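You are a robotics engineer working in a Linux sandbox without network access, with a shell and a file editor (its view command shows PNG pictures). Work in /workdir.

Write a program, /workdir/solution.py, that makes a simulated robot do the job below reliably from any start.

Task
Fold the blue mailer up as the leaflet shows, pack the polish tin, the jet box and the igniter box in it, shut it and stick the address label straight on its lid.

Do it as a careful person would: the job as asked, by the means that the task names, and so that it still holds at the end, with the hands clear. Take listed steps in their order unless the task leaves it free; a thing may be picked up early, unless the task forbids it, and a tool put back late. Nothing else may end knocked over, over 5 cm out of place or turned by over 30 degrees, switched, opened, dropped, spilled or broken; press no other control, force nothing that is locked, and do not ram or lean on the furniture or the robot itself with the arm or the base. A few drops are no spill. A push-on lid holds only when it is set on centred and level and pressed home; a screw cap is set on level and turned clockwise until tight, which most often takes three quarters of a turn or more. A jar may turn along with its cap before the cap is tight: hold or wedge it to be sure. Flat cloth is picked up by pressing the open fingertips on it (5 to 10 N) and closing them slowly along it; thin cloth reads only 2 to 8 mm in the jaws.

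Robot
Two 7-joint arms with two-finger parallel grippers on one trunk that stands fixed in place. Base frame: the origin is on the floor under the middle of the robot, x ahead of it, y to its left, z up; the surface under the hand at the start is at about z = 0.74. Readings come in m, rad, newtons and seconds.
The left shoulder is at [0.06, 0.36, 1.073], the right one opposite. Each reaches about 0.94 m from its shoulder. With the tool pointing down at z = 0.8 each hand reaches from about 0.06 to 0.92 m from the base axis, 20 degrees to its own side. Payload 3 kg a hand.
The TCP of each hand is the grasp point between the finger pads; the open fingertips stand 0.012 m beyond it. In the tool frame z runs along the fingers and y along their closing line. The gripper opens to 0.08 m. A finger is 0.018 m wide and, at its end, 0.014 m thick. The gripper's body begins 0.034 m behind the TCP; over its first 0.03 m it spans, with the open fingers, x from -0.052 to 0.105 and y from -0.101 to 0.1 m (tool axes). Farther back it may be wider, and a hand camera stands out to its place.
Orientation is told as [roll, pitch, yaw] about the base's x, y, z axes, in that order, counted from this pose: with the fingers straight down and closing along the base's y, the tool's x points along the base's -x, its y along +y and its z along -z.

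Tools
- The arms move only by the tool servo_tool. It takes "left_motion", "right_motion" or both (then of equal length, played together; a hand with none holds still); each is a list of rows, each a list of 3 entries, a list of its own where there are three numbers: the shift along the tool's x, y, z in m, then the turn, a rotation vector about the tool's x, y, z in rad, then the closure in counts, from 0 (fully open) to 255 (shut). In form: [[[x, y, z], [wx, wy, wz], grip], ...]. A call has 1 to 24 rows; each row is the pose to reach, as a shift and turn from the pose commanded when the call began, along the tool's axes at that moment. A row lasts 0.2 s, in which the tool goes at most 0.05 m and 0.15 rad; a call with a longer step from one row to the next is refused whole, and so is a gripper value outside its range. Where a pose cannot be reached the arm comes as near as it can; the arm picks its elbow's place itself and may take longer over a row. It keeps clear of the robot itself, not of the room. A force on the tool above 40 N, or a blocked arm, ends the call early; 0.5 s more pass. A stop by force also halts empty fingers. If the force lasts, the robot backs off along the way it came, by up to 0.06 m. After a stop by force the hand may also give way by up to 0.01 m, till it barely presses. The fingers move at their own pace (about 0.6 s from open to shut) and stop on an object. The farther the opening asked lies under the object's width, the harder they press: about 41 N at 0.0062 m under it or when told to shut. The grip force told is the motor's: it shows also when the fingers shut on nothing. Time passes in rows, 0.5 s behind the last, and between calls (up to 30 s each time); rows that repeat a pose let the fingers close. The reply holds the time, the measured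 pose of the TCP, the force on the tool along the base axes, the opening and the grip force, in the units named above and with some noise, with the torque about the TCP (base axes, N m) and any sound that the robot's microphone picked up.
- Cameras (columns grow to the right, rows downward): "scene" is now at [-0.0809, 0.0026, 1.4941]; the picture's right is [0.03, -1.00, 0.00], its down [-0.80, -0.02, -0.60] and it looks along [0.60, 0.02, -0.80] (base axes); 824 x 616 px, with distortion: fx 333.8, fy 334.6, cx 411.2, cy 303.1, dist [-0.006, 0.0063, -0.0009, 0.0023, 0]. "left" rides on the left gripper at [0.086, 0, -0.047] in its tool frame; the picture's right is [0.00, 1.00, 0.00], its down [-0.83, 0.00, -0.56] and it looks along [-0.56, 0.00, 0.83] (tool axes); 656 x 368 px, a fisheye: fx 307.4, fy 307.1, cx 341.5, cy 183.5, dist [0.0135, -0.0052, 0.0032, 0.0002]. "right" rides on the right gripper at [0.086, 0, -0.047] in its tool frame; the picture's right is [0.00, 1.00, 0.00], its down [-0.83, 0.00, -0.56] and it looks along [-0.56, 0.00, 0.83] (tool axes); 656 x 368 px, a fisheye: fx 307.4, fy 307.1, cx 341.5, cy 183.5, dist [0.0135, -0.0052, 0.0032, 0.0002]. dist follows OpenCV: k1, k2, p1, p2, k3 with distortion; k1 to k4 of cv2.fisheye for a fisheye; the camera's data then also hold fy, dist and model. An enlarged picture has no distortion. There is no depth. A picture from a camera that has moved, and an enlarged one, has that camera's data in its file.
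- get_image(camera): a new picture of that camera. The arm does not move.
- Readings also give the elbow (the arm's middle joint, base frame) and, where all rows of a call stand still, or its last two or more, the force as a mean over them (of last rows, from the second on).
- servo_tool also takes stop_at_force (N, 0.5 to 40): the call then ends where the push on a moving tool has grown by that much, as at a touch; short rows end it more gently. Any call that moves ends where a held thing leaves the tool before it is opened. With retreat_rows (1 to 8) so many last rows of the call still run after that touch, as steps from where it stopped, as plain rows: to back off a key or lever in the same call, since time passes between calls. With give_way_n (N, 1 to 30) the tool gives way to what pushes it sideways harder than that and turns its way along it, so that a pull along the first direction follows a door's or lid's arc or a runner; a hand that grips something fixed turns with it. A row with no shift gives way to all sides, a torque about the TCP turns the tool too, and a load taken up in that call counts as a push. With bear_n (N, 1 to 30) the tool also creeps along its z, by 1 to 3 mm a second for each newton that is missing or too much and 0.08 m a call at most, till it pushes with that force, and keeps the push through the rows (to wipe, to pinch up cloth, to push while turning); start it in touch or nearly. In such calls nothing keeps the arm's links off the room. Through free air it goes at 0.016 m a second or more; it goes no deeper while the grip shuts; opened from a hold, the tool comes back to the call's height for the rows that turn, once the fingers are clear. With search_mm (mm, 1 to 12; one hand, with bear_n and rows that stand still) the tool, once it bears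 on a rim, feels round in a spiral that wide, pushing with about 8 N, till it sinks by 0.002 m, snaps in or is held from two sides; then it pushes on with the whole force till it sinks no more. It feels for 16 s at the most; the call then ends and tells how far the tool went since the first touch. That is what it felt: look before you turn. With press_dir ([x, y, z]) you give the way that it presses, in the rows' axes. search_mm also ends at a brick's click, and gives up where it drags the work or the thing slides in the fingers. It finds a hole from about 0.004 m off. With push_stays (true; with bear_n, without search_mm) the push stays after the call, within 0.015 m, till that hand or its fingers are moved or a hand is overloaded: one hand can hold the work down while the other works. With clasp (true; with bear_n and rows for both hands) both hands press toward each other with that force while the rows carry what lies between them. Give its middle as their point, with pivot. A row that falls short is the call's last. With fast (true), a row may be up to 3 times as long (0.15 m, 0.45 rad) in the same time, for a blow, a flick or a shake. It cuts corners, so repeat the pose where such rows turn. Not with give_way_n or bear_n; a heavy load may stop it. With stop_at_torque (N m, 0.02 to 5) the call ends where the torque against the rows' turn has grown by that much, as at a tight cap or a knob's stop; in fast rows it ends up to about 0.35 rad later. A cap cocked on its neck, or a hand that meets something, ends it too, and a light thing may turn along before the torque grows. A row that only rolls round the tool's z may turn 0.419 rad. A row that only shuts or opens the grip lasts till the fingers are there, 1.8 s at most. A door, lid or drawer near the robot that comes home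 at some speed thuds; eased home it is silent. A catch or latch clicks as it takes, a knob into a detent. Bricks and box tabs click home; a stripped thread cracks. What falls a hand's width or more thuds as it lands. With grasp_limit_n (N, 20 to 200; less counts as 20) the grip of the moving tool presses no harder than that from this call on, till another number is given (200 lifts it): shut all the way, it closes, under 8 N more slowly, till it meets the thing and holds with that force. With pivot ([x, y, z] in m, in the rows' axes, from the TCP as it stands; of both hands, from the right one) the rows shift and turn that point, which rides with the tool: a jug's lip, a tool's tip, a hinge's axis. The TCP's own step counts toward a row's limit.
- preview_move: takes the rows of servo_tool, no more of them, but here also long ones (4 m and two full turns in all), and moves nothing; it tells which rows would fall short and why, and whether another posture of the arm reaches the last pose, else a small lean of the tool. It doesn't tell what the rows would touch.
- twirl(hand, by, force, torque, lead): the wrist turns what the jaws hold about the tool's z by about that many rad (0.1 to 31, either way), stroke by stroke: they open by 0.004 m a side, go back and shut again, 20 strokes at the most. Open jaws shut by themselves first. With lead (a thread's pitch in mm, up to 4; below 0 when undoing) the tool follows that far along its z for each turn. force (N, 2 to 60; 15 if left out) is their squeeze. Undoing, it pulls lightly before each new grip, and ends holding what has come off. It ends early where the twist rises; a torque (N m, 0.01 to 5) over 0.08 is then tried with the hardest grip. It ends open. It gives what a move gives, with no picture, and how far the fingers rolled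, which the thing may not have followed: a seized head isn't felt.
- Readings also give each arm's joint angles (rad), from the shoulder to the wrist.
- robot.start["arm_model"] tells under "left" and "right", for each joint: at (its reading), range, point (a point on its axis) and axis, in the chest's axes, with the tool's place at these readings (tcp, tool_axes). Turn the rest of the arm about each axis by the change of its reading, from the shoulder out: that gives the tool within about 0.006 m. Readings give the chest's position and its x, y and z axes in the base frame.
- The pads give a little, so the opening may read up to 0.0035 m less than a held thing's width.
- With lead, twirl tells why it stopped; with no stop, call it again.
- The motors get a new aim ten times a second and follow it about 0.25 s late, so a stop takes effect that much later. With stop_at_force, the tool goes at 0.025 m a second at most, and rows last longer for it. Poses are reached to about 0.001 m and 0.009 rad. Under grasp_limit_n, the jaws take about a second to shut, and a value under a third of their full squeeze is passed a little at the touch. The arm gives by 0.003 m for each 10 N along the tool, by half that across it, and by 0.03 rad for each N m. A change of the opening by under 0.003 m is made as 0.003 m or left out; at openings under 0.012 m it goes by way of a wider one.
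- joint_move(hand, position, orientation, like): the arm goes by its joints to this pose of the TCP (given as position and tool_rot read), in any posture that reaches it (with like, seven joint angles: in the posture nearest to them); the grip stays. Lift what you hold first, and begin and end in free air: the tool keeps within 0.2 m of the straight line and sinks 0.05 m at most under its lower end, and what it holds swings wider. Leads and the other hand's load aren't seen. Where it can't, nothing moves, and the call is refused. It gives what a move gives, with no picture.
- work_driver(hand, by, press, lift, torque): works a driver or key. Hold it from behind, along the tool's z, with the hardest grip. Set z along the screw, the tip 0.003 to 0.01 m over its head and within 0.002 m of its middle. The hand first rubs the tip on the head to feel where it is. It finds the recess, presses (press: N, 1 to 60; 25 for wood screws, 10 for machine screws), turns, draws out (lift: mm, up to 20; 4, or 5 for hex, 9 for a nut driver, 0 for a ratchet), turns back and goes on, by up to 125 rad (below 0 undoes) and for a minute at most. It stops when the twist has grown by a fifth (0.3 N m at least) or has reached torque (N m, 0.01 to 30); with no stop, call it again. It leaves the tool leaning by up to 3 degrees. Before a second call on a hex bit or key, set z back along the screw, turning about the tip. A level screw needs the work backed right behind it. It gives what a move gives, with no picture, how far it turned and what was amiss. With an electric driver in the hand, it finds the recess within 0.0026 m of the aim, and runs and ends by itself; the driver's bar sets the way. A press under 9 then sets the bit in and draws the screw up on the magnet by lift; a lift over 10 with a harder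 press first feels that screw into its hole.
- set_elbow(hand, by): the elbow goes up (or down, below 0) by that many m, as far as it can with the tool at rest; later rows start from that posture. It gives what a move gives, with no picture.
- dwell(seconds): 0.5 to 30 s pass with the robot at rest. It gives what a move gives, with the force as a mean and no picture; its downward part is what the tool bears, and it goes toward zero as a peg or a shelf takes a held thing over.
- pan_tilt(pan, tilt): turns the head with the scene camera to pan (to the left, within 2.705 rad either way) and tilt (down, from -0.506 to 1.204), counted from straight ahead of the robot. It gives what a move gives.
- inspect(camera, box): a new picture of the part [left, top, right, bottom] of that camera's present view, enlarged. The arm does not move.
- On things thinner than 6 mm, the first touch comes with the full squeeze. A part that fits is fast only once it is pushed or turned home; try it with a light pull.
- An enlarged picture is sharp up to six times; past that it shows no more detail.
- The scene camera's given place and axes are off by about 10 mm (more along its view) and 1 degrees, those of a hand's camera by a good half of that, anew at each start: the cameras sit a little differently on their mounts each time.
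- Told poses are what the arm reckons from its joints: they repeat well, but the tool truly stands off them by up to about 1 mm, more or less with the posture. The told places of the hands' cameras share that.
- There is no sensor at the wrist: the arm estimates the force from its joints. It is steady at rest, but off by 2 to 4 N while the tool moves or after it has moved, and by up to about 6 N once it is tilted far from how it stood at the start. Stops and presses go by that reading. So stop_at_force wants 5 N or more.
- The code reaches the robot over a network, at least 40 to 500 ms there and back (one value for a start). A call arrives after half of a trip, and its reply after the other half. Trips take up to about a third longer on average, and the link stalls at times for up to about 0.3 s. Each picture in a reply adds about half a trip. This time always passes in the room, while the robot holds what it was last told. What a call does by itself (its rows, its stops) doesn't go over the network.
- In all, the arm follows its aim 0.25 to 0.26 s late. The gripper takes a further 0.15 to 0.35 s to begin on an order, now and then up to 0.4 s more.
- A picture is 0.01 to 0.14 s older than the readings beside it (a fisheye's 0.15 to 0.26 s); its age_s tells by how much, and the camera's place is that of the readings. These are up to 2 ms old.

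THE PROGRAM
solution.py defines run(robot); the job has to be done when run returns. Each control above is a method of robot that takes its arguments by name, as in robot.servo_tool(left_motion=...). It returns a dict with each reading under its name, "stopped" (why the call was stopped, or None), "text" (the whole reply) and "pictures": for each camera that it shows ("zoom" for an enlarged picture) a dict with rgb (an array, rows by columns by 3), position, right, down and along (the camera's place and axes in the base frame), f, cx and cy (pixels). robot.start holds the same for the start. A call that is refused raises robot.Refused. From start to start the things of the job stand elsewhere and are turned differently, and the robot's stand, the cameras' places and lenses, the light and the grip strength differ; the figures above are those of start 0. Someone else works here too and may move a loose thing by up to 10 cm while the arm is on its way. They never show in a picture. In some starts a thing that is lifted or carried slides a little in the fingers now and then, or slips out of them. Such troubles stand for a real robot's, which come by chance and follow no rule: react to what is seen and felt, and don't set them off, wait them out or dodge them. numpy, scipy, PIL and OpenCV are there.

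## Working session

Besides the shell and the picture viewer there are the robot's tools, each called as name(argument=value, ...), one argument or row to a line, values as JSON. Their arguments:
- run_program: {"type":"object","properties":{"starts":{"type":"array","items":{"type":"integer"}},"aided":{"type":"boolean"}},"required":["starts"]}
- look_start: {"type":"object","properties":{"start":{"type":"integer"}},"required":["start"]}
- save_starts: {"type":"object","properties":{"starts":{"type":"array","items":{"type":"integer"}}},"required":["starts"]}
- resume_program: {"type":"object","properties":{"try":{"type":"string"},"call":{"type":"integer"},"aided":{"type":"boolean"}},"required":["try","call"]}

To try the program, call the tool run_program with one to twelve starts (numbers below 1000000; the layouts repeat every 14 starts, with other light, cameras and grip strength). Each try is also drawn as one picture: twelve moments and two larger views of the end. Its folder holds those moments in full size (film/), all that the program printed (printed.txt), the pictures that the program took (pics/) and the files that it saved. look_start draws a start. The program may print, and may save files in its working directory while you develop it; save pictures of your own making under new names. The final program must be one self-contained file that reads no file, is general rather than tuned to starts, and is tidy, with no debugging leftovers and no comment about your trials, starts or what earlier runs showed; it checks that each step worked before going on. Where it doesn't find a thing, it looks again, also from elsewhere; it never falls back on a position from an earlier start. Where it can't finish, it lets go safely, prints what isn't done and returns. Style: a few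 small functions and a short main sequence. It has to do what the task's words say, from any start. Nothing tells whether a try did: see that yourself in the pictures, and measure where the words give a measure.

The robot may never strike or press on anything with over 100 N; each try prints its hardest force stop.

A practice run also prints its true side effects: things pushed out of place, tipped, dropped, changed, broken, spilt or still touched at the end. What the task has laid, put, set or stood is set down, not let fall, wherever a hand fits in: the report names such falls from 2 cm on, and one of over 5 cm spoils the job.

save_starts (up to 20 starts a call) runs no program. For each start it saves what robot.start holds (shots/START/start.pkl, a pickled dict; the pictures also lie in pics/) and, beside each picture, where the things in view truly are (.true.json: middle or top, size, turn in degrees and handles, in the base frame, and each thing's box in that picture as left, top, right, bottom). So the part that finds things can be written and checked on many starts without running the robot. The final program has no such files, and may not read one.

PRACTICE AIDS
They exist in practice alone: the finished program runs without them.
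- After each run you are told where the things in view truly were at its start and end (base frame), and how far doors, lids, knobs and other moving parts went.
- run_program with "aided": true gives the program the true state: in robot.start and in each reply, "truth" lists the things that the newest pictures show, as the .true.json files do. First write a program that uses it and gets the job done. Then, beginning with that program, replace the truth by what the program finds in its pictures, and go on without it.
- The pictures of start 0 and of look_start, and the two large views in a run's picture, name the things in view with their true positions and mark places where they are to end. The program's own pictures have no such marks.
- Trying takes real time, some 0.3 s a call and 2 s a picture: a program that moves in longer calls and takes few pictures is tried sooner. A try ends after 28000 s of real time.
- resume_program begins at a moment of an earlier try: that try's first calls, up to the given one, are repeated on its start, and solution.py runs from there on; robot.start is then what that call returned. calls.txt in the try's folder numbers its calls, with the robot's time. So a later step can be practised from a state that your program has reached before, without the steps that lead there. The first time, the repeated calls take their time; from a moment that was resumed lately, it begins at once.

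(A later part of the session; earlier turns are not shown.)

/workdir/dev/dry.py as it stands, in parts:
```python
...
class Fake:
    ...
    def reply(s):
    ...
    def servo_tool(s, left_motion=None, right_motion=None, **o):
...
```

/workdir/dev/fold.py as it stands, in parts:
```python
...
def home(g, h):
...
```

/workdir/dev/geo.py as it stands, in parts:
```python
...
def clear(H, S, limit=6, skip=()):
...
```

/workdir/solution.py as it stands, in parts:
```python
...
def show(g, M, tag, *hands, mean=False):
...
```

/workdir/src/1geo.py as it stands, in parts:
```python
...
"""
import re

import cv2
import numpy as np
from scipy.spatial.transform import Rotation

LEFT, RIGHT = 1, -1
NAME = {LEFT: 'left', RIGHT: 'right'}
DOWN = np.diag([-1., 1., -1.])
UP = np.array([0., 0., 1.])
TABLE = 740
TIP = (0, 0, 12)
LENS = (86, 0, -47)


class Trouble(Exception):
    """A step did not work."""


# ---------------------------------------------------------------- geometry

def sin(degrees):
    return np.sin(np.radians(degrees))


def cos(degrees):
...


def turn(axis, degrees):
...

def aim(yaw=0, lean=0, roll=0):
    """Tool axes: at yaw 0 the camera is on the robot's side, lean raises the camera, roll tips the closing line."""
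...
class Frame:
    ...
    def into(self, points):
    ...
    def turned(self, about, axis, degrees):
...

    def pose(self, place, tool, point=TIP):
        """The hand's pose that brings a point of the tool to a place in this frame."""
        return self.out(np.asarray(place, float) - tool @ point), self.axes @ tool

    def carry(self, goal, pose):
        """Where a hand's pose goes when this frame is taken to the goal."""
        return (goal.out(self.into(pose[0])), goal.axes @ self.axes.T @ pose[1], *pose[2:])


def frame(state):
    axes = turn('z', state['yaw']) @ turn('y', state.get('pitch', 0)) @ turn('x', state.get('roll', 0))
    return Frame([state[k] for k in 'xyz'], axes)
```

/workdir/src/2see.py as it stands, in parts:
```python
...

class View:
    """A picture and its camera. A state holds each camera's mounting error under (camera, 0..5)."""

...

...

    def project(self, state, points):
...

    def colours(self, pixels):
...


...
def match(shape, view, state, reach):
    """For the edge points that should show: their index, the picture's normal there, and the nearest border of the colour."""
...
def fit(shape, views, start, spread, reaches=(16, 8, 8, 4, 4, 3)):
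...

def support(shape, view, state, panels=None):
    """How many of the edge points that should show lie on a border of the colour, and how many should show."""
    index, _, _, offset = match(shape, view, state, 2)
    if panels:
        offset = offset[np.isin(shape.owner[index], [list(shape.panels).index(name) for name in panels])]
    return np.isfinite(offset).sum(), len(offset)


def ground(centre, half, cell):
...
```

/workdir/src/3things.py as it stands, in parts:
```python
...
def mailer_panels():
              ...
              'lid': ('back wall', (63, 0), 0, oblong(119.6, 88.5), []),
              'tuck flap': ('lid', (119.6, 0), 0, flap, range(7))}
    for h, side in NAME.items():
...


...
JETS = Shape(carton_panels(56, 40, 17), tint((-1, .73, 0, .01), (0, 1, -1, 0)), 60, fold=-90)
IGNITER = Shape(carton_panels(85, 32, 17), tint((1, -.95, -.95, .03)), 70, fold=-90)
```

View /workdir/a.png

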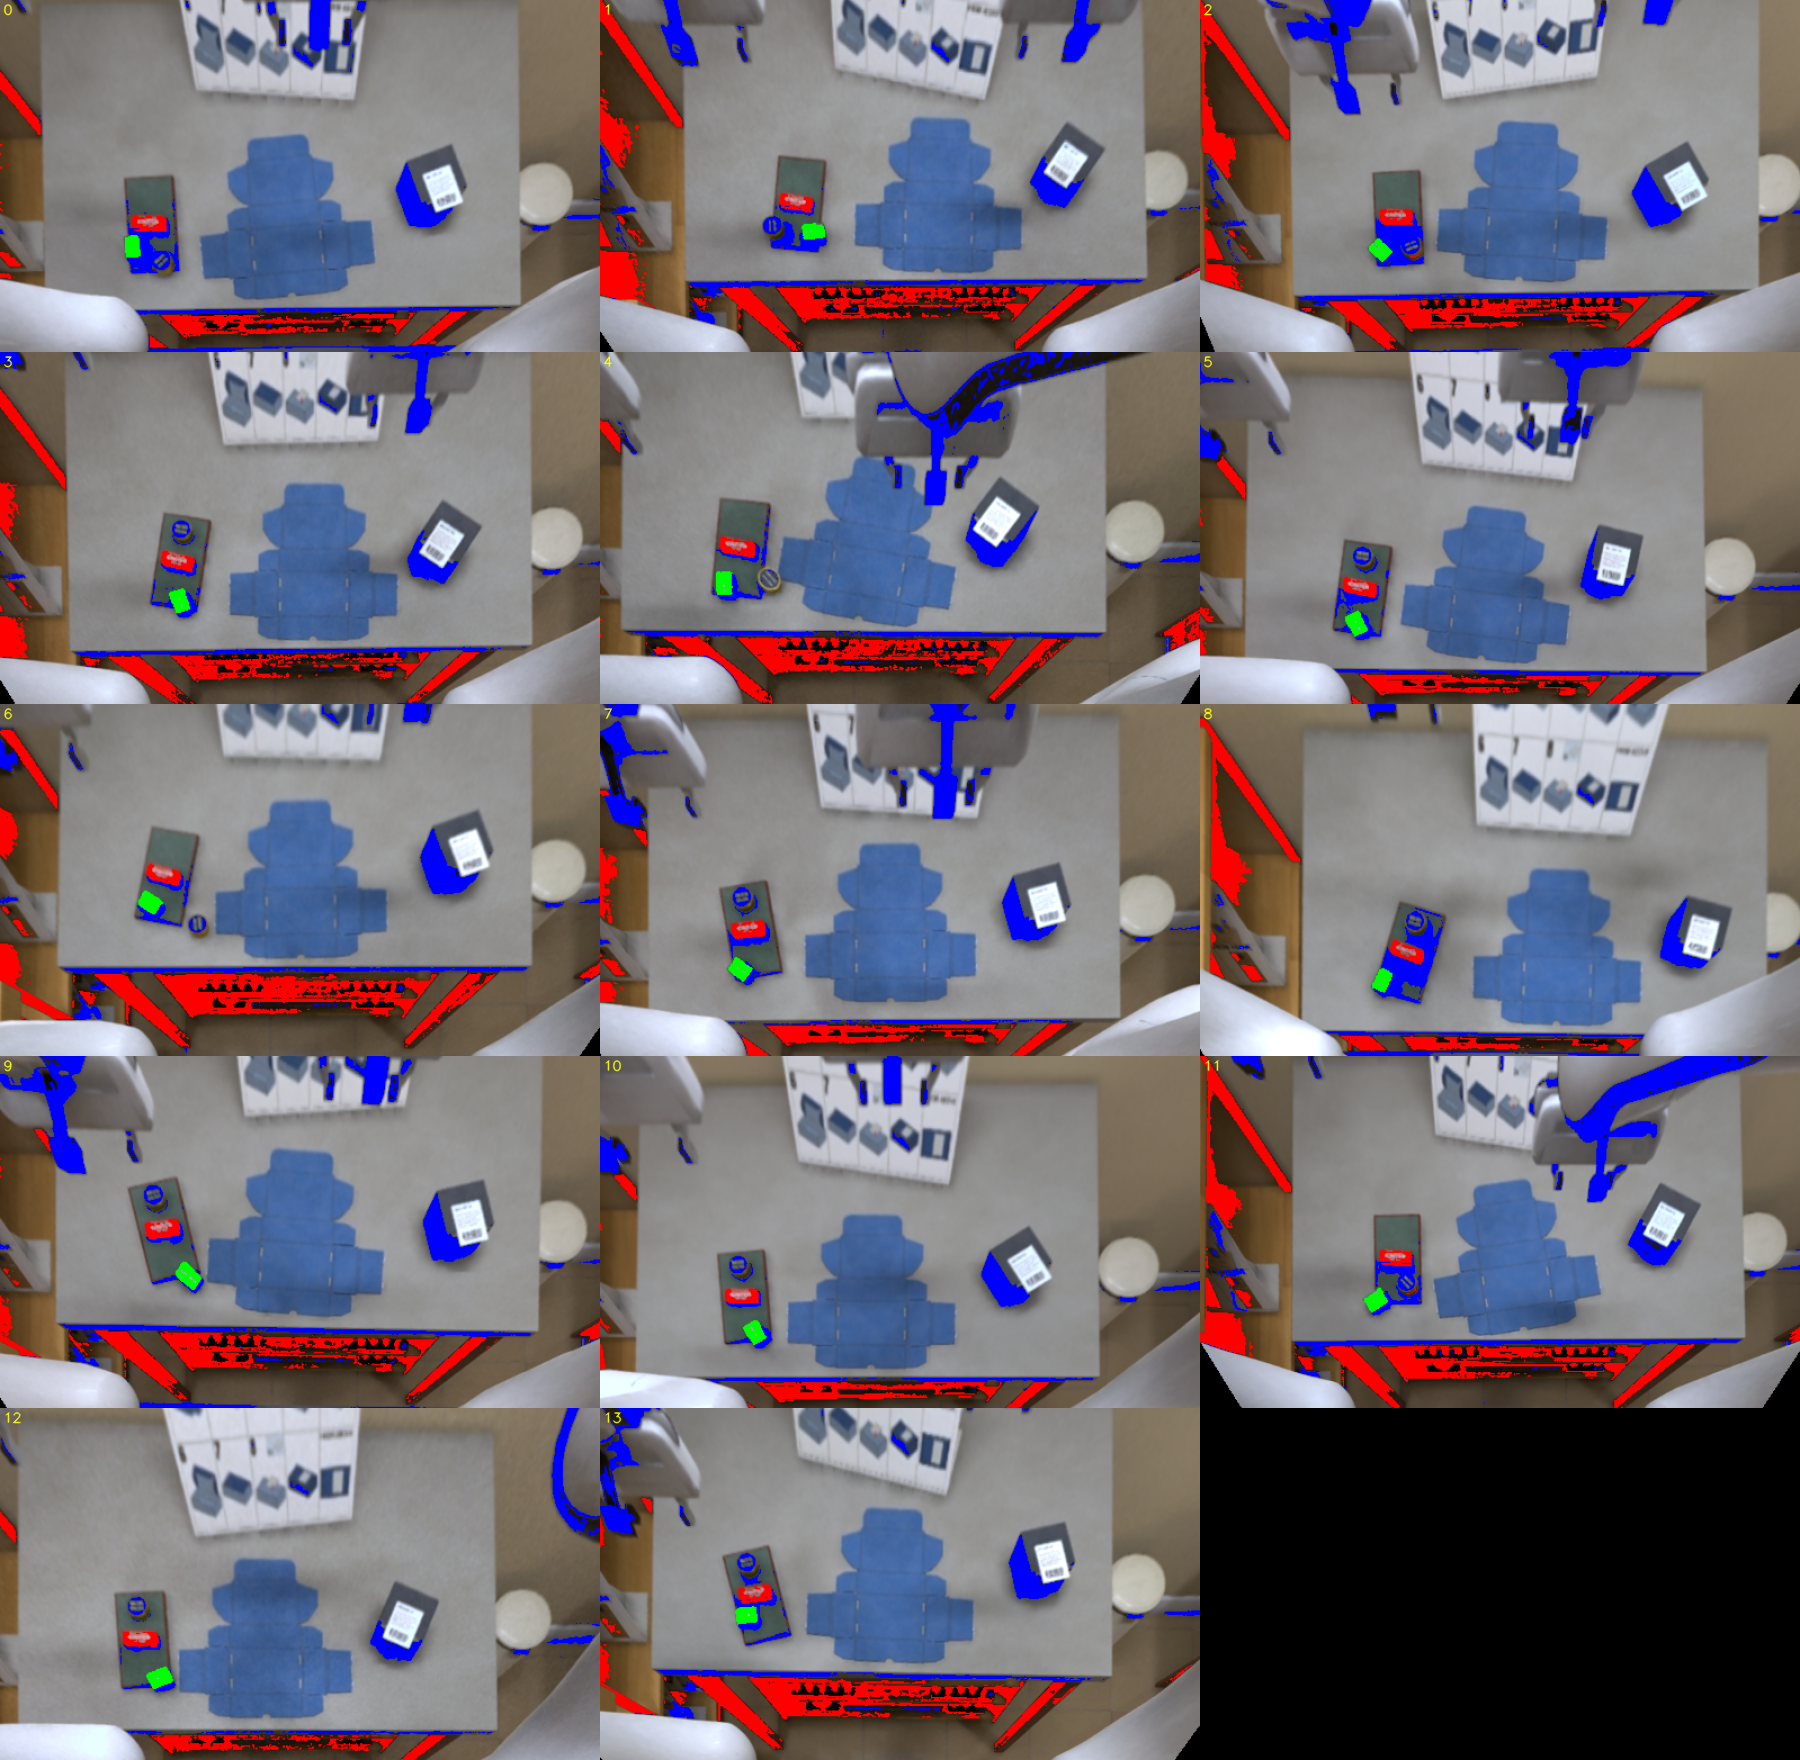

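```bash
cd /workdir && python3 - <<'E'
s=open('src/3things.py').read()
s=s.replace('tint((1, -.95, -.95, .03))','tint((1, -.95, -.95, .03), (0, -3.5, 5, 0))')
s+='''
# shape, half length, half width, and its place across the mailer with the roll of the hand that puts it there
ITEMS = {'polish tin': (TIN, 27, 27, 41, 12), 'jet box': (JETS, 28, 20, -48, -12), 'igniter box': (IGNITER, 42.5, 16, -7, 0)}

# The room (u from, u to, v from, v to) that the mailer and the hands need while it is open, has one side wall, and has both.
ROOM_OPEN = [(-85, 60, -298, 0), (-85, 76, -243, 243), (0, 172, -233, 165), (0, 240, -152, 152), (0, 312, -95, 95)]
ROOM_HALF = [(-85, 76, -243, 112), (-58, 8, -378, 0), (0, 130, -170, 170)]
ROOM_BOX = [(-85, 130, -268, 215)]
'''
open('src/3things.py','w').write(s)
s=open('src/1geo.py').read()
s=s.replace('''    def pose(self, place, tool, point=TIP):
        """The hand's pose that brings a point of the tool to a place in this frame."""
        return self.out(np.asarray(place, float) - tool @ point), self.axes @ tool
''','''    def pose(self, place, tool, point=TIP, gap=None):
        """The hand's pose that brings a point of the tool to a place in this frame; without a gap the jaws stay as they are."""
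        return self.out(np.asarray(place, float) - tool @ point), self.axes @ tool, gap
''').replace("return (goal.out(self.into(pose[0])), goal.axes @ self.axes.T @ pose[1], *pose[2:])","return goal.out(self.into(pose[0])), goal.axes @ self.axes.T @ pose[1], pose[2]")
s=s.replace("LENS = (86, 0, -47)\n","LENS = (86, 0, -47)\nSIGHT = (-.56, 0, .83)\n")
s=s.replace('''    return Frame([state[k] for k in 'xyz'], axes)
''','''    return Frame([state[k] for k in 'xyz'], axes)


def swing(hinge, out, radius, angle):
    """The point of a panel at a radius from its level hinge; out is the way that the panel points when it lies flat."""
    return np.array([*(np.array(hinge) + np.array(out) * radius * cos(angle)), radius * sin(angle)])


def lowest(tool, gap=0):
    """The point of the fingertips that meets a level surface first."""
    dip = np.sign(np.round(tool[2, :2], 2))
    return np.array([-9 * dip[0], -(gap / 2 + 14) * dip[1], 12])


def behind(point, push, tool):
    """Where the middle of a fingertip is that pushes a point of the card this way."""
    return point - np.array(push) * (1.5 + np.abs(push @ tool[:, :2]) @ (9, 7))


def finger(side, gap):
    """The middle of one fingertip."""
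    return 0, side * (gap / 2 + 7), 12
''')
s=s.replace("from scipy.spatial.transform","from scipy.optimize import minimize\nfrom scipy.spatial.transform")
s=s.replace('''    """A step did not work."""

''','''    """A step did not work."""


def require(condition, trouble):
    if not condition:
        raise Trouble(trouble)

''')
open('src/1geo.py','w').write(s)
E
cat > src/4arms.py <<'E'


# ---------------------------------------------------------------- moving

class Arms:
    """Takes the hands through poses (position, tool axes, gap or None) in the base frame."""

    def __init__(self, robot):
        self.robot, self.reply, self.clicks = robot, robot.start, 0
        self.gap = {h: 80 for h in NAME}
        self.goal = {h: self.measured(h) for h in NAME}

    def read(self, h, what):
        return np.array(self.reply[f'{NAME[h]}_{what}'])

    def measured(self, h):
        return self.read(h, 'position') * 1000, Rotation.from_euler('xyz', self.read(h, 'tool_rot')).as_matrix() @ DOWN, None

    def opening(self, h):
        return self.read(h, 'opening') * 1000

    def fill_in(self, paths, step):
        """The paths with so many poses between that none lies more than a step or 8 degrees from the one before."""
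        dense = {h: [] for h in paths}
        for legs in zip(*[zip([self.goal[h], *path], path) for h, path in paths.items()]):
            spins = [Rotation.from_matrix(a[1].T @ b[1]).as_rotvec() for a, b in legs]
            lengths = [np.linalg.norm(b[0] - a[0]) / step for a, b in legs] + [np.linalg.norm(spin) / .14 for spin in spins]
            count = max(int(np.ceil(max(lengths) - 1e-3)), 1)
            for h, (a, b), spin in zip(paths, legs, spins):
                self.gap[h] = self.gap[h] if b[2] is None else b[2]
                dense[h] += [(a[0] + (b[0] - a[0]) * k, a[1] @ Rotation.from_rotvec(spin * k).as_matrix(), self.gap[h])
                             for k in np.arange(1, count + 1) / count]
        return dense

    def rows(self, h, poses):
        start, axes, _ = self.goal[h]
        return [[((p - start) @ axes / 1000).tolist(), Rotation.from_matrix(axes.T @ tool).as_rotvec().tolist(), 255 - 255 * float(gap) / 80]
                for p, tool, gap in poses]

    def send(self, paths, options):
        """One call of the servo; gives the number of rows that are done with."""
        self.reply = self.robot.servo_tool(**{f'{NAME[h]}_motion': self.rows(h, path) for h, path in paths.items()}, **options)
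        self.clicks += self.reply['text'].count('click')
        stop = self.reply['stopped']
        if stop:
            self.goal = {h: self.measured(h) for h in NAME}
            if 'left the tool' in stop:
                return max(int(re.search(r'row (\d+)', stop)[1]) - 1, 1)
            require('as was asked' in stop, stop)
            return 10 ** 6
        for h, path in paths.items():
            here, there = self.measured(h), path[-1]
            short = np.linalg.norm(here[0] - there[0]) > 17 or Rotation.from_matrix(here[1].T @ there[1]).magnitude() > .07
            self.goal[h] = here if short or 'bear_n' in options else (*there[:2], None)
            require(not short, f'the {NAME[h]} hand fell short')
        return 24

    def play(self, paths, step=40, **options):
        paths = self.fill_in(paths, step)
        while all(paths.values()):
            done = self.send({h: path[:24] for h, path in paths.items()}, options)
            paths = {h: path[done:] for h, path in paths.items()}

    def move(self, h, *poses, **options):
        self.play({h: poses}, **options)

    def shift(self, h, by, **options):
        self.move(h, (self.goal[h][0] + by, self.goal[h][1], None), **options)

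    def jaws(self, h, gap):
        self.move(h, (*self.goal[h][:2], gap))

    def holds(self, h, width):
        return abs(self.opening(h) - width) < 1.2 + width / 12

    def grip(self, h, width, what):
        self.jaws(h, 0)
        require(self.holds(h, width), f'the {what} is not in the jaws')

    def press(self, h, force):
        """Presses down with a force that stays till the hand is moved."""
        self.move(h, *[self.goal[h]] * 8, bear_n=force, press_dir=(-self.goal[h][1][2]).tolist(), push_stays=True)

    def let_off(self, h, by=(0, 0, 20)):
        self.shift(h, by)
        self.goal[h] = self.measured(h)

    def park(self, *hands):
        """Takes hands, or both, out of the scene camera's sight of the table."""
        self.play({h: [(np.array([450, h * 390, TABLE + 320]), aim(-h * 20), None)] for h in hands or NAME})
E
cat > src/5job.py <<'E'


# ---------------------------------------------------------------- keeping track

class Job(Arms):
    """The arms, the cameras and what is known of the mailer."""

    def __init__(self, robot):
        super().__init__(robot)
        self.white, self.state, self.overview = {}, {}, None

    @property
    def box(self):
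        return frame(self.state)

    def at(self, *pose, **more):
        return self.box.pose(*pose, **more)

    def tip(self, h, point):
        place, axes, _ = self.measured(h)
        return self.box.into(place + axes @ point)

    def picture(self, camera):
        picture = self.robot.get_image(camera=camera)['pictures'][camera]
        if camera not in self.white:
            self.white[camera] = table_colour(View(picture, camera))
        return View(picture, camera, self.white[camera])

    def zoom(self, centre, half):
        """An enlarged picture from the scene camera that reaches half to either side of a point."""
        view = self.overview
        reach = half * view.picture['f'] / np.linalg.norm(centre - view.told.origin) * np.array([[-1, -.75], [1, .75]])
        corners = np.clip(view.project(self.state, centre) + reach, 0, view.rgb.shape[1::-1])
        picture = self.robot.inspect(camera='scene', box=corners.astype(int).ravel().tolist())['pictures']['zoom']
        return View(picture, 'scene', self.white['scene'])

    def look(self, hinges={}):
        """Parks the hands and finds the mailer anew, with the angles of hinges that are to be near the given ones."""
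        self.park()
        view = self.zoom(self.box.out((40, 0, 40)), 310)
        self.state = track(view, {**self.state, **hinges}, hinges)

    def confirm(self):
        """Makes sure, just before touching it, that nobody has moved the mailer."""
        seen, _ = search(MAILER, self.zoom(self.box.out((40, 0, 40)), 380), self.state, 120, [self.state['yaw']])
        require(np.linalg.norm(frame(seen).origin - self.box.origin) < 12, 'the mailer was moved')

    def placed(self, x, y, z, yaw=0):
        """The state of another thing, seen by the same cameras."""
        return {**{key: self.state[key] for key in MOUNTS}, 'x': x, 'y': y, 'z': z, 'yaw': yaw}


def track(view, state, hinges):
    state, score = search(MAILER, view, state, 120, state['yaw'] + np.arange(-12, 13, 3))
    require(score > .3, 'the mailer is not in sight')
    return fit(MAILER, [view], state, {'x': 10, 'y': 10, 'yaw': 3, **{name: 8 for name in hinges}})


def view_from_above(job, h, spot, yaw, height):
    tool = aim(-h * yaw, 15)
    sight = tool @ SIGHT
    job.move(h, *[job.at((*spot, 0) + sight / sight[2] * height, tool, LENS, 80)] * 2)
    return job.picture(NAME[h])


def find_blank(job):
    """Searches the table for the flat blank, turning the head if need be."""
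    job.park()
    for pan in (None, 0, .5, -.5):
        if pan is not None:
            job.robot.pan_tilt(pan=pan, tilt=.9)
        job.overview = job.picture('scene')
        job.state, score = search(MAILER, job.overview, dict(x=500, y=0, z=TABLE, yaw=0), 400, range(-45, 46, 3))
        if score > .35:
            return
    raise Trouble('the blank is not in sight')


def survey(job):
    """Views the blank with all three cameras, which gives its place and how each camera sits on its mount."""
    find_blank(job)
    views = [job.zoom(job.box.out((60, 0, 0)), 310)]
    for h in NAME:
        views += [view_from_above(job, h, (70, h * v), yaw, height) for v, yaw, height in ((150, 15, 340), (-70, 15, 290), (40, 135, 340))]
        job.park(h)
    job.state = fit(MAILER, views, job.state, {**MOUNTS, 'x': 50, 'y': 50, 'z': 2, 'yaw': 5}, (40, 30, 20, 12, 8, 5, 3, 3, 2))
    require(all(support(MAILER, view, job.state) > .5 for view in views), 'the views of the blank do not agree')


def clutter(job, view):
    """The edges of all else on the table, and of the table itself, as points."""
    points, eye = ground(job.box.origin, 520, 4), view.eye(job.state).origin
    steep = cv2.morphologyEx(view.colours(view.project(job.state, points)), cv2.MORPH_GRADIENT, np.ones((3, 3))).max(-1) > .2
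    card = np.isfinite(MAILER.depth(job.state, eye, points.reshape(-1, 3))).reshape(steep.shape)
    return points[steep & (cv2.dilate(card.astype(np.uint8), np.ones((7, 7))) == 0)]


def clearest(job, room):
    """The place nearest to the best reach of both arms at which the mailer has this room."""
    view = job.zoom(job.box.out((60, 0, 0)), 560)
    items = [spot(job, name, view) for name in ITEMS]
    points = np.vstack([clutter(job, view), *[outline(name, state) for name, (state, score) in zip(ITEMS, items) if score > .45]])

    def cost(place):
        u, v, _ = Frame((*place[:2], 0), turn('z', place[2])).into(points).T
        inside = np.max([np.min([u - near, far - u, v - right, left - v], 0) for near, far, right, left in room], 0)
        return inside.clip(0).sum() + np.linalg.norm((place - (490, 0, 3)) * (2, 1, 6))
    here = np.array([job.state[key] for key in ('x', 'y', 'yaw')])
    best = minimize(cost, here, method='Nelder-Mead', options={'initial_simplex': here + np.vstack([np.zeros(3), np.diag([25, 25, 4])])})
    return dict(zip(('x', 'y', 'yaw'), best.x))


def spot(job, name, view, near=None):
    """Searches a view for an item: close to a place, or else all over the table. Gives its state and a score."""
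    shape, length, width = ITEMS[name][:3]
    start = job.placed(*(frame(near).origin if near else (520, 0, job.state['z'] + 23)))
    return search(shape, view, start, 130 if near else 600, range(0, 180 if length > width else 1, 10))


def outline(name, state):
    """Points around an item's top."""
    length, width = ITEMS[name][1:3]
    ring = np.array([(cos(a), sin(a), 0) for a in range(0, 360, 8)])
    return frame(state).out(ring / (np.abs(ring).max(1)[:, None] if length > width else 1) * (length, width, 0))
E
cat > src/6fold.py <<'E'


# ---------------------------------------------------------------- folding the tray

def hold(job, h, spot, tool, gap, force):
    """Presses the card on the table with a hand that hovers over the spot."""
    tip = lowest(tool, gap)
    job.move(h, job.at((*spot, 60), tool, tip, gap), job.at((*spot, 12), tool, tip))
    job.move(h, job.at((*spot, 3), tool, tip), step=3)
    job.press(h, force)


def hold_base(job, h):
    job.move(h, job.at((55, h * 100, 120), aim(-90 * h, -22), gap=80))
    job.confirm()
    hold(job, h, (55, h * 80), aim(-90 * h, -22), 80, 20)


def hold_side(job, h):
    """Holds the blank by a side flap, out of the way of the lid and of the other hand."""
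    u, v, lean, gap = (5, 197, 0, 80) if h == LEFT else (-14, -170, -8, 70)
    job.move(h, job.at((u, v + h * 20, 140), aim(-90 * h), gap=gap))
    job.confirm()
    hold(job, h, (u, v), aim(-90 * h, lean), gap, 23)


def leave(job, h):
    job.let_off(h)
    job.shift(h, (0, 0, 110))


def farther_hand(job):
    return LEFT if job.state['y'] < -30 else RIGHT


def check_hinge(job, name, least, hinges={}):
    job.look(hinges)
    require(job.state[name] > least, f'the {name} stands at {job.state[name]:.0f} degrees only')


def raise_front(job):
    """Pushes a fingertip against the edge of the flat front wall and swings the wall up by friction."""
    h = farther_hand(job)
    tool, tip, v = aim(-90 * h), (0, h * 14, 12), h * 30
    hold_base(job, -h)
    job.move(h, job.at((-133, v, 120), tool, tip, 0), job.at((-131, v, 10), tool, tip))
    job.move(h, job.at((-131, v, 4), tool, tip))
    error = job.tip(h, tip) - (-131, v, 4)
    at = lambda place: job.at(place - error, tool, tip)
    job.move(h, at((-131, v, 1.3)))
    job.move(h, at((-117.3, v, 1.3)), step=1)
    hinge = (job.tip(h, tip)[0] + 62.5, v)
    job.move(h, at(swing(hinge, (-1, 0), 58.3, 0) - 3 * UP), step=1.5)
    angles = (0, 2.7, 6.7, 12.6, 20.8, 29, 37.3, 45.5, 53.8, 62, 70, 72)
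    job.move(h, *[at(swing(hinge, (-1, 0), 58.3, a) + min(a, 10) * .15 * UP) for a in angles])
    job.move(h, job.at((-125, v, 60), tool, tip), step=10)
    job.shift(h, (0, 0, 70))
    leave(job, -h)
    check_hinge(job, 'front wall', 22, {'front wall': 33})


def pinch_front(job, h, v):
    """Takes the leaning front wall between half open jaws, sets it upright and grips it."""
    start, tool = swing((-61.5, v), (-1, 0), 62.5, job.state['front wall']) + (8, 0, -12), aim(-90 * h)
    job.move(h, job.at(start + 100 * UP, tool, gap=40), job.at(start + 45 * UP, tool))
    job.move(h, job.at(start, tool), job.at(start + (11, 0, 0), tool), job.at((-76, v, 38), aim(-90 * h, -10)),
             job.at((-61.5, v, 42), aim(-90 * h, -20)), step=8)
    job.grip(h, 3, 'front wall')


def slide(job, h, place, lift=0):
    """Takes the mailer to a place by the card that the hand grips."""
    start, box = job.goal[h], job.box
    job.state.update(place)
    end = box.carry(job.box, start)
    job.move(h, *[(pose[0] + z * UP, *pose[1:]) for pose, z in ((start, lift), (end, lift), (end, lift / 2))], step=15)
    job.move(h, end, step=2)


def crease_back(job):
    """Draws the blank to where there is room, holds its back wall down and swings the base up by the front wall."""
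    h, place = farther_hand(job), clearest(job, ROOM_OPEN)
    tool, holder, v = aim(-90 * h, -20), aim(180, -24, -8 * h), h * 72
    hold_base(job, -h)
    pinch_front(job, h, v)
    job.let_off(-h)
    job.move(-h, job.at((60, -h * 150, 140), aim(90 * h, -22)))
    slide(job, h, place)
    job.move(-h, job.at((80, -h * 150, 140), aim(135 * h, -24), gap=0), job.at((110, -h * 150, 140), holder))
    hold(job, -h, (85, -v), holder, 0, 18)
    at = lambda a: job.at(swing((61.5, v), (-1, 0), 123, a) + 1.5 * UP, turn('y', a / 5) @ tool, TIP - 40.5 * tool[2])
    job.move(h, *[at(a) for a in (*range(4, 85, 5), *range(76, 34, -8))])
    job.let_off(-h, job.box.axes @ (10, 0, 28))
    job.move(-h, job.at((130, -h * 270, 130), aim(180)))
    job.move(h, *[at(a) for a in range(30, -1, -6)])
    job.move(h, job.at((-66, v, 40), tool, gap=40))
    job.move(h, job.at((-95, v, 32), aim(-90 * h)), job.at((-100, v, 100), aim(-90 * h)), step=15)
    job.play({k: [job.at((0, k * 260, 200), aim(-90 * k))] for k in NAME})
    check_hinge(job, 'back wall', 18, {'back wall': 28, 'front wall': 50})


def lid_pose(job, h, rest, angle, by=(0, 0, 0)):
    """The pose in which one finger bears the tuck flap with the back wall at this angle."""
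    depth = np.interp(angle, [rest, rest + 25, 90], [26, 12, 22])
    tool = turn('y', np.interp(angle, [95, 140], [2, 15])) @ aim(-90 * h, np.interp(angle, [95, 140], [-18, 0]))
    place = swing((61.5, h * 48), (1, 0), 238, angle) + swing((0, 0), (1, 0), -depth, max(angle, 90))
    return job.at(place + by, tool, (0, h * 40, 12), 80)


def push_lid(job, h, top):
    """Swings the lid up by the tip of its tuck flap, which ends between the open jaws."""
    rest = min(job.state['back wall'], 64)
    job.move(h, job.at((100, h * 130, 270), aim(-90 * h)), *[lid_pose(job, h, rest, rest, by) for by in ((22, 0, 60), (22, 0, 0), (6, 0, -4))])
    job.move(h, *[lid_pose(job, h, rest, a) for a in (*np.arange(rest, rest + 16, 2), *np.arange(rest + 16, top, 5), top)])
    return rest


def overfold_back(job):
    """Folds the back wall far over, so that it springs back less."""
    hold_side(job, LEFT)
    rest = push_lid(job, RIGHT, 140)
    job.move(RIGHT, *[lid_pose(job, RIGHT, rest, a) for a in range(132, 60, -8)], *[lid_pose(job, RIGHT, rest, 64, (22, 0, z)) for z in (0, 50)])
    job.move(RIGHT, job.at((60, -220, 280), aim(70)))
    leave(job, LEFT)
    check_hinge(job, 'back wall', 38, {'back wall': 62})


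def on_ear(hinge, h, sense, angle, reach, tool):
    """Where the fingertip is that holds an upright ear at this angle; sense is the way it turns."""
    along = turn('z', sense * angle) @ (0, h, 0)
    return behind(hinge + reach * along, sense * np.cross(UP, along), tool)


def fold_back_ear(job, h):
    def at(a, by=(0, 0, 0)):
        gap, hinge = np.interp(a, [40, 90], [80, 46]), (np.interp(a, [0, 40, 90, 150], [76, 68, 74, 82]), h * 95, 26)
        tool = aim(-h * np.interp(a, [0, 80], [70, 0]), np.interp(a, [0, 120], [-18, -10]), -h * np.interp(a, [60, 120], [0, 10]))
        return job.at(on_ear(hinge, h, h, a, np.interp(a, [0, 90, 140], [48, 44, 38]), tool) + by, tool, finger(h, gap), gap)
    ear = f'{NAME[h]} back ear'
    hold_side(job, -h)
    job.move(h, *[at(-8, (24, h * v, z)) for v, z in ((80, 170), (45, 90), (35, 30), (30, -2), (0, -2))])
    job.move(h, *[at(a) for a in range(-8, 171, 12)], at(170, (10, 0, 0)), step=12)
    job.move(h, at(150, (0, 0, 5)), at(130, (-3, 0, 15)), at(130, (-15, 0, 70)), step=15)
    job.move(h, job.at((-20, h * 170, 140), aim(0)))
    leave(job, -h)
    check_hinge(job, ear, 70, {'back wall': 39, ear: 92})


def overfold_front(job, h=LEFT):
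    """Folds the front wall far over, so that it stays nearly upright."""
    tool, tip, hinge = aim(0, 6, -h * 4), (-9, -h * 14, 12), (-61.5, h * 60)

    def at(a, by=(0, 0, 0)):
        place = swing(hinge, (-1, 0), 62.5, a) - (1.5, 0, 7) if a <= 90 else swing(hinge, (-1, 0), 56, a - 2) + 1.5 * UP
        return job.at(place + by, tool, tip)
    hold_side(job, -h)
    job.move(h, *[job.at(place, tool, tip, 0) for place in ((-90, h * 110, 130), (-117, h * 60, 70), (-117, h * 60, 34))])
    job.move(h, *[at(a) for a in range(54, 139, 6)], step=12)
    job.move(h, at(138, (3, 0, -20)), step=2)
    job.move(h, *[at(a) for a in range(138, 70, -9)], job.at((-85, h * 80, 110), tool, tip), step=12)
    leave(job, -h)
    check_hinge(job, 'front wall', 70, {'front wall': 81, 'left front ear': -9, 'right front ear': -9})


def fold_front_ear(job, h):
    """Starts the ear with the near finger, sweeps it in with the far one, then squeezes it against the front wall."""
    def at(a, side, by=(0, 0, 0)):
        tool, hinge = aim(-h * 90, np.interp(a, [90, 130], [-20, -12])), (-63.5, h * 95, np.interp(a, [60, 110], [12, 26]))
        return job.at(on_ear(hinge, h, -h, a, np.interp(a, [0, 90, 140], [46, 44, 40]), tool) + by, tool, finger(side * h, 50), 50)
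    squeeze = lambda gap, u=-64, z=26: job.at((u + gap / 2, h * 60, z), aim(-h * 90, -12), gap=gap)
    ear = f'{NAME[h]} front ear'
    hold_side(job, -h)
    job.move(h, at(-10, -1, (-10, h * 20, 110)), at(-10, -1, (-12, h * 5, 50)), at(-10, -1, (-12, 0, 0)))
    job.move(h, *[at(a, -1) for a in range(-10, 81, 10)], at(60, -1, (0, h * 36, 0)), at(25, 1, (0, h * 20, 0)), step=13)
    job.move(h, *[at(a, 1) for a in range(30, 141, 10)], step=12)
    job.move(h, *[squeeze(gap) for gap in (36, 30, 24, 18, 13, 13, 13)], step=6)
    job.move(h, *[squeeze(gap) for gap in (20, 28, 36, 44, 52, 60, 70, 80, 80)], squeeze(80, -77, 30), squeeze(80, -80, 90), step=15)
    leave(job, -h)
    check_hinge(job, ear, 70, {'front wall': 81, ear: 89})


def on_flap(job, h, gap=None, by=(0, 0, 0)):
    """The pose around the tuck flap of the upright lid."""
    return job.at(np.add((61.5, h * 48, 207), by), aim(-90 * h, -25), gap=gap)


def clamp_flap(job, h):
    job.grip(h, 3, 'tuck flap')
    job.shift(h, -3.5 * UP)


def raise_lid(job, h):
    """Sets the lid upright by its tuck flap, grips that and presses the mailer on the table with it."""
    hold_side(job, -h)
    push_lid(job, h, 86)
    job.move(h, *[on_flap(job, h, gap, (-max(gap / 2 - 4, 0), 0, 0)) for gap in (80, 60, 40, 24, 12, 12, 0)], step=6)
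    clamp_flap(job, h)
    job.state['back wall'] = 89
    leave(job, -h)


def grip_flap(job, h):
    job.move(h, job.at((20, h * 200, 290), aim(-60 * h), gap=50))
    job.confirm()
    job.move(h, on_flap(job, h, 50, (-1.5, h * 27, 63)), on_flap(job, h, 50, (-1.5, 0, 0)))
    clamp_flap(job, h)


def drop_flap(job, h):
    job.move(h, on_flap(job, h, by=UP), step=3)
    job.jaws(h, 50)
    job.move(h, on_flap(job, h, by=(0, h * 27, 63)), job.at((20, h * 260, 270), aim(-60 * h)))


def lift_side(job, h, u, tilt=13):
    """Tilts the mailer with the hand at the tuck flap, gets a finger under the side flap and swings that upright."""
    box, held = job.box, job.goal[-h]
    tilted = lambda a: box.turned((0, -h * 98, 0), 'x', h * a)

    def under(a, lean=0, by=(0, 0, 0)):
        place = swing((u, h * 98.3), (0, h), np.interp(a, [0, 45, 90], [131.7, 133, 131]), a) + 1.5 * UP
        return tilted(lean).pose(place + turn('x', -h * lean) @ by, aim(0, 0, -h * np.interp(a, [0, 90], [30, 15])), (0, -h * 14, 0), 0)
    job.move(-h, *[box.carry(tilted(a), held) for a in (*range(1, tilt, 4), tilt, tilt)])
    job.move(h, under(-7, tilt, (0, h * 30, 110)), under(-7, tilt, (0, h * 22, 0)), under(-7, tilt))
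    job.move(h, *[under(a, tilt) for a in range(-4, 25, 4)], step=8)
    shares = np.linspace(.2, 1, 5)
    job.play({h: [under(24 + 26 * k, tilt * (1 - k)) for k in shares], -h: [box.carry(tilted(tilt * (1 - k)), held) for k in shares]})
    job.move(h, *[under(a) for a in range(55, 91, 5)], step=10)


def roll_wall(job, h, u):
    """Rolls the inner wall over with one finger while the other comes down outside, then presses its tabs home."""
    def rolling(a):
        tool = aim(0, 0, -h * np.interp(a, [90, 150, 200, 240], [15, 8, 8, 0]))
        card = swing((u, h * (98.3 if a <= 180 else 91.5)), (0, h), np.interp(a, [90, 180, 181, 270], [54, 48, 41, 38]), a) + 64.6 * UP
        place = behind(card, (0, -h * sin(a), cos(a)), tool)
        gap = max(105 - h * place[1], 0)
        return job.at(place, tool, finger(-h, gap), gap)
    astride = lambda gap, z: job.at((u, h * (100.5 - gap / 2), z), aim(0), gap=gap)
    job.move(h, *[rolling(a) for a in range(100, 241, 10)], astride(30, 27), step=10)
    job.clicks = 0
    for z in (16.5, 18.5, 15):
        job.move(h, *[astride(gap, 26) for gap in (22, 18, 14, 14, 14)], astride(14, 23), step=10)
        job.move(h, astride(14, z), step=1.5)
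        job.move(h, *[astride(0, z)] * 5)
        job.move(h, astride(0, 14.5), *[astride(13, 14.5)] * 4, step=1.5)
        job.move(h, astride(13, 11.5), step=1)
        if job.clicks:
            break
    job.move(h, astride(13, 22), *[astride(40, 24)] * 2, astride(40, 100), job.at((u - 20, h * 200, 150), aim(0)), step=20)


def fold_side(job, h, u=-25):
    if h == LEFT:
        raise_lid(job, -h)
    else:
        move_box(job, -h, ROOM_HALF)
        grip_flap(job, -h)
    lift_side(job, h, u)
    roll_wall(job, h, u)
    job.park(h)
    drop_flap(job, -h)
    upright = ('wall', 'wall top', 'inner wall', 'front ear', 'back ear')
    job.state.update({'front wall': 89, 'back wall': 90, **{f'{NAME[h]} {name}': 90 for name in upright}})
    check_hinge(job, f'{NAME[h]} wall', 80, {f'{NAME[h]} wall': 90, 'back wall': 90})
    require(job.clicks, f'the tabs of the {NAME[h]} wall did not click home')


def move_box(job, h, room):
    place = clearest(job, room)
    grip_flap(job, h)
    slide(job, h, place, lift=11)
    drop_flap(job, h)
    job.look()
E
cat > src/7pack.py <<'E'


# ---------------------------------------------------------------- packing

LOOSE = {'x': 10, 'y': 10, 'z': 8, 'yaw': 10, 'pitch': 6, 'roll': 6}


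def find_items(job, names):
    """Searches the table from the head, and for what is missed there with the left hand's camera."""
    view, found = job.zoom(job.box.out((60, 0, 0)), 620), {}
    for name in names:
        state, _ = spot(job, name, view)
        state, score = spot(job, name, job.zoom(frame(state).origin, 170), state)
        for v in (300, 420, 120):
            if score < .45:
                state, score = spot(job, name, view_from_above(job, LEFT, (40, v), 20, 400))
        require(score >= .45, f'the {name} is not in sight')
        found[name] = state
    return found


def grip_axes(name, items):
    """The tool's axes that keep the fingers off the other items, leaning out where the item lies near the shoulder."""
    (_, length, width, _, _), centre = ITEMS[name], frame(items[name]).origin
    others = np.vstack([outline(other, state) for other, state in items.items() if other != name] + [np.zeros(3)]) - centre

    def cost(yaw):
        clearance = (np.abs(others @ turn('z', yaw))[:, :2] - (9, width + 22)).max(1).min()
        return 20 * max(8 - clearance, 0) + abs(yaw + 30)
    yaw = (items[name]['yaw'] + 135) % 180 - 135 if length > width else min(range(-120, 60, 10), key=cost)
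    out = (centre - (60, 360, 0)) * (1, 1, 0)
    lean = np.clip((345 - np.linalg.norm(out)) / 4, 0, 14)
    return Rotation.from_rotvec(np.cross(out, UP) / np.linalg.norm(out) * -np.radians(lean)).as_matrix() @ aim(yaw)


def approach(job, h, name, items):
    """Comes over an item and measures its place with two cameras, again if it turns out to lie elsewhere."""
    for _ in range(4):
        before, tool = frame(items[name]).origin, grip_axes(name, items)
        job.move(h, *[(before - 100 * tool[:, 2], tool, 2 * ITEMS[name][2] + 18)] * 2)
        views = [job.picture(NAME[h]), job.zoom(before, 170)]
        state, score = max((spot(job, name, view, items[name]) for view in views), key=lambda found: found[1])
        require(score > .4, f'the {name} is gone')
        items[name] = fit(ITEMS[name][0], views, state, LOOSE, (10, 6, 4, 3, 3))
        if np.linalg.norm(frame(items[name]).origin - before) < 20:
            return
    raise Trouble(f'the {name} does not lie still')


def pick(job, h, name):
    items = find_items(job, list(ITEMS)[list(ITEMS).index(name):])
    approach(job, h, name, items)
    tool, place = grip_axes(name, items), frame(items[name]).out((0, 0, -8.5)) - 1.5 * UP
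    at = lambda z: (place + z * UP - tool @ TIP, tool, None)
    job.move(h, at(60), at(21))
    job.move(h, at(0), step=10)
    job.grip(h, 2 * ITEMS[name][2] - 1.3, name)
    job.move(h, at(20), at(job.state['z'] + 85 - place[2]), step=30)


def pack(job, name, h=LEFT):
    _, _, width, v, roll = ITEMS[name]
    tool, low = aim(0, 0, roll), 16 if roll else 21.5
    pick(job, h, name)
    job.move(h, job.at((-5, 200, 88), aim(0)), step=30)
    require(job.holds(h, 2 * width - 1.3), f'the {name} slipped out')
    job.confirm()
    job.move(h, job.at((0, v, 88), aim(0)), job.at((0, v, 76), tool), job.at((0, v, low + 10), tool), step=30)
    job.move(h, job.at((0, v, low), tool), step=3)
    job.jaws(h, 2 * width + 7)
    job.move(h, job.at((0, v, 50), tool), job.at((0, v, 90), aim(0)), *[job.at((-10, v, 150), aim(0))] * 2, step=25)
    state, score = spot(job, name, job.picture(NAME[h]), job.placed(*job.box.out((0, v, 20))))
    job.move(h, job.at((-20, 220, 190), aim(0)))
    job.look()
    require(score > .4 and (np.abs(job.box.into(frame(state).origin)[:2]) < (45, 75)).all(), f'the {name} is not in the mailer')


# ---------------------------------------------------------------- shutting

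def on_wing(job, h, u, gap, out=0):
    return job.at((u, h * (63 + out), 146), aim(-90 * h, -72), gap=gap)


def squeeze_wing(job, h):
    """Sweeps a wing of the upright lid round with one finger and squeezes it flat against the lid."""
    tool = aim(-90 * h, -72)

    def at(a, by=(0, 0, 0)):
        card = (61.5, h * 87, 146) + np.interp(a, [0, 90, 140], [42, 40, 36]) * np.array([-sin(a), h * cos(a), 0])
        return job.at(behind(card, (-cos(a), -h * sin(a), 0), tool) + by, tool, finger(-h, 50), 50)
    job.move(h, job.at((70, h * 250, 210), aim(-90 * h, -30), gap=50), at(-12, (0, h * 50, 15)), at(-12))
    job.move(h, *[at(a) for a in range(-6, 141, 8)], step=10)
    job.move(h, *[on_wing(job, h, max(48.3 + gap * .233, 63 - gap / 2), gap) for gap in (44, 38, 32, 26, 20, 14, 14, 8, 8, 8)], step=6)
    job.move(h, *[on_wing(job, h, 61.5, 0)] * 4)
    require(job.holds(h, 5.5), f'the {NAME[h]} wing is not folded flat')


def free_wing(job, h, lid=0):
    at = lambda gap, out=0: job.box.carry(tipped(job, lid), on_wing(job, h, (66 if gap < 14 else 69) - gap / 2, gap, out))
    job.move(h, *[at(gap) for gap in (12, 12, 20, 28, 36, 44, 50, 50)], at(50, 45), step=8)
    job.shift(h, job.box.axes @ (0, h * 45, 70))
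    job.move(h, job.at((40, h * 260, 230), aim(-80 * h, -30)))


def fold_wing(job, h):
    grip_flap(job, -h)
    squeeze_wing(job, h)
    free_wing(job, h)
    drop_flap(job, -h)
    check_hinge(job, f'{NAME[h]} wing', 85, {f'{NAME[h]} wing': 100})


def tipped(job, lid):
    return job.box.turned((61.5, 0, 64.5), 'y', -lid)


def apex(lid):
    return np.array([61.5 - 119.6 * sin(lid), 0, 64.5 + 119.6 * cos(lid)])


def astride_lid(job, h, lid, flap):
    """The pose with one fingertip on the lid and one on the tuck flap, which holds both at these angles."""
    near, far, card = np.tan(np.radians(180 - lid - flap)), np.tan(np.radians(lid)), 1.5 / cos(lid) + 1.5
    gap = min(40 * (near + far) + card, 78)
    depth = (gap - card) / (near + far)
    return job.at(apex(lid) + (gap / 2 - 1.5 - depth * near, h * 10, -depth), aim(-90 * h, -5), gap=gap)


def fold_tuck(job, h, lid):
    tool = aim(-90 * h, -5)

    def at(a, by=(0, 0, 0)):
        card = apex(lid) + (-45 * sin(a), h * 10, 45 * cos(a))
        return job.at(behind(card, (-cos(a), 0, -sin(a)), tool) + by, tool, finger(-h, 60), 60)
    job.move(h, at(lid - 10, (10, 0, 50)), at(lid - 10))
    job.move(h, *[at(a) for a in range(lid, lid + 101, 10)], astride_lid(job, h, lid, 110), step=10)


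def shut(job, h=LEFT, lid=30):
    """One hand folds the second wing and tips the lid by it, the other folds the tuck flap and steers it in."""
    grip_flap(job, h)
    squeeze_wing(job, -h)
    drop_flap(job, h)
    held = job.goal[-h]
    job.move(-h, *[job.box.carry(tipped(job, a), held) for a in range(5, lid + 1, 5)], step=10)
    fold_tuck(job, h, lid)
    free_wing(job, -h, lid)
    angles = (35, 40, 45, 50, 54, 58, 61, 64, 67, 70, 73, 76, 80, 84, 87)
    job.move(h, *[astride_lid(job, h, a, np.interp(a, [64, 72, 87], [110, 101, 88])) for a in angles], step=4)
    job.shift(h, -9 * UP, step=1.5)
    height = job.tip(h, TIP)[2]
    job.shift(h, 50 * UP, step=10)
    job.state.update({f'{NAME[-h]} wing': 100, 'tuck flap': 89})
    check_hinge(job, 'lid', 86, {'lid': 91})
    require(height < 69, 'the lid did not go home')


# ---------------------------------------------------------------- labelling

PINCH = turn('y', -40) @ aim(-90, 62)


def find_label(job, h):
    """Finds the label on its feeder from the head, then measures it with the hand's camera too."""
    state = job.placed(520, 0, job.state['z'] + 75)
    state, _ = search(LABEL, job.zoom(job.box.out((60, 0, 0)), 620), state, 600, range(-60, 61, 8))
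    view = job.zoom(frame(state).origin, 130)
    state, score = search(LABEL, view, state, 60, range(-60, 61, 4))
    require(score > .4, 'the label is not in sight')
    job.move(h, *[(frame(state).origin + 130 * UP, aim(20, 10), 30)] * 2)
    views = [view, job.picture(NAME[h])]
    state = fit(LABEL, views, state, {'x': 10, 'y': 10, 'z': 4, 'yaw': 6}, (12, 8, 6, 4, 3, 3))
    require(all(support(LABEL, view, state) > .4 for view in views), 'the views of the label do not agree')
    return frame(state)


def on_label(label, u, z, gap):
    return label.pose((u, -16, z), PINCH, (0, -gap / 2, 2), gap)


def peel_label(job, h):
    """Lifts the label's free end with the lower finger, pinches it and peels it off."""
    label = find_label(job, h)
    at = lambda u, z, gap: on_label(label, u, z, gap)
    job.move(h, label.pose((-20, -20, 135), aim(0, 0, 50)), at(-90, 70, 30), at(-70, 15, 30))
    job.move(h, at(-52, -4, 30), step=8)
    job.move(h, at(-45, 0, 30), at(-43, 10, 30), at(-38, 22, 30), step=4)
    job.move(h, *[at(-38, 22, gap) for gap in (24, 18, 12, 6, 0, 0, 0, 0)])
    job.move(h, at(-28, 45, 0), at(-22, 70, 0), at(-22, 110, 0), step=8)


def lay_label(job, h, label):
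    """Lays the hanging label down far end first; the other hand pins that end before the jaws let go."""
    at = lambda u, z, gap=0: on_label(label, u, z, gap)
    tool = aim(90 * h, -25)
    pin = lambda v, z: label.pose((34, -h * v, z), tool, lowest(tool), 0)
    job.move(h, at(-4, 110))
    job.move(h, at(-4, 80), step=10)
    job.move(h, at(-4, 74), at(-14, 63), at(-24, 50), at(-32, 35), step=3)
    job.move(-h, pin(200, 150), pin(90, 90), pin(12, 30))
    job.move(-h, pin(12, 4), step=8)
    job.move(-h, pin(12, -2), step=1.5)
    job.move(h, at(-36, 26), *[at(-36, 26, gap) for gap in (6, 12, 18, 24, 24, 24)], at(-46, 24, 24), at(-62, 24, 24), step=3)
    job.shift(h, label.axes @ (-25, -60, 70))
    job.shift(h, label.axes @ (30, -130, 40))
    job.shift(-h, 30 * UP)


def dab_label(job, h, label):
    at = lambda u, z: label.pose((u, 0, z), aim(0), gap=30)
    job.move(h, at(40, 25))
    for u in range(40, -41, -16):
        job.move(h, at(u, 6), at(u, 1))
        job.move(h, at(u, -6 + u / 40), step=2)
        job.move(h, at(u, 6))
    job.move(h, at(-40, 60))


def stick_label(job, h=RIGHT):
    peel_label(job, h)
    label = Frame(job.box.out((0, -20, 66)), job.box.axes)
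    lay_label(job, h, label)
    dab_label(job, -h, label)
    job.look()
E
cat > src/8main.py <<'E'


# ---------------------------------------------------------------- the job

STEPS = [('find the blank', survey),
         ('raise the front wall', raise_front),
         ('raise the back wall', crease_back),
         ('fold the back wall over', overfold_back),
         ('fold the right back ear in', fold_back_ear, RIGHT),
         ('fold the left back ear in', fold_back_ear, LEFT),
         ('fold the front wall over', overfold_front),
         ('fold the left front ear in', fold_front_ear, LEFT),
         ('fold the right front ear in', fold_front_ear, RIGHT),
         ('fold the left side wall', fold_side, LEFT),
         ('fold the right side wall', fold_side, RIGHT),
         ('set the mailer clear of the other things', move_box, LEFT, ROOM_BOX),
         *[(f'pack the {name}', pack, name) for name in ITEMS],
         ('fold the left wing in', fold_wing, LEFT),
         ('shut the lid', shut),
         ('stick the label on', stick_label)]


def let_go(job):
    """Sets down an item that a hand holds, opens the jaws a little and lifts both hands clear."""
    for h in NAME:
        if job.gap[h] == 0 and job.opening(h) > 20:
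            job.shift(h, (TABLE + 15 - job.goal[h][0][2]) * UP, step=5, stop_at_force=8)
        job.jaws(h, min(job.opening(h) + 10, 80))
        job.let_off(h, max(TABLE + 270 - job.goal[h][0][2], 1) * UP)
    job.park()


def attempt(job, step, *args):
    """Does a step, and after trouble lets go, looks again and repeats it."""
    for again in range(3):
        try:
            if again and step is not survey:
                job.look()
            step(job, *args)
            return True
        except (Trouble, job.robot.Refused) as trouble:
            print('Trouble:', trouble)
            with contextlib.suppress(Trouble, job.robot.Refused):
                let_go(job)
    return False


def run(robot):
    job = Job(robot)
    for i, (_, *step) in enumerate(STEPS):
        if not attempt(job, *step):
            print('Not done:', ', '.join(text for text, *_ in STEPS[i:]))
            return
    print('The mailer is folded, packed, shut and labelled.')
E
python3 - <<'E'
s=open('/workdir/src/1geo.py').read()
s=s.replace("import re\n","import contextlib\nimport re\n"); open('/workdir/src/1geo.py','w').write(s)
s=open('/workdir/src/2see.py').read()
s=s.replace('''def support(shape, view, state, panels=None):
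    """How many of the edge points that should show lie on a border of the colour, and how many should show."""
    index, _, _, offset = match(shape, view, state, 2)
    if panels:
        offset = offset[np.isin(shape.owner[index], [list(shape.panels).index(name) for name in panels])]
    return np.isfinite(offset).sum(), len(offset)
''','''def support(shape, view, state):
    """The share of the edge points that should show which lie on a border of the colour."""
    offset = match(shape, view, state, 2)[3]
    return np.isfinite(offset).sum() / max(len(offset), 1)
''')
s=s.replace('''class View:''','''MOUNTS = {(camera, i): 10 if i < 3 else 1 for camera in ('scene', 'left', 'right') for i in range(6)}


class View:''')
open('/workdir/src/2see.py','w').write(s)
E
cat src/*.py > /tmp/s.py && python3 -c "exec(open('/tmp/s.py').read())" && wc -l /tmp/s.py; cp solution.py /tmp/old_solution.py
```

```text
1079 /tmp/s.py
```

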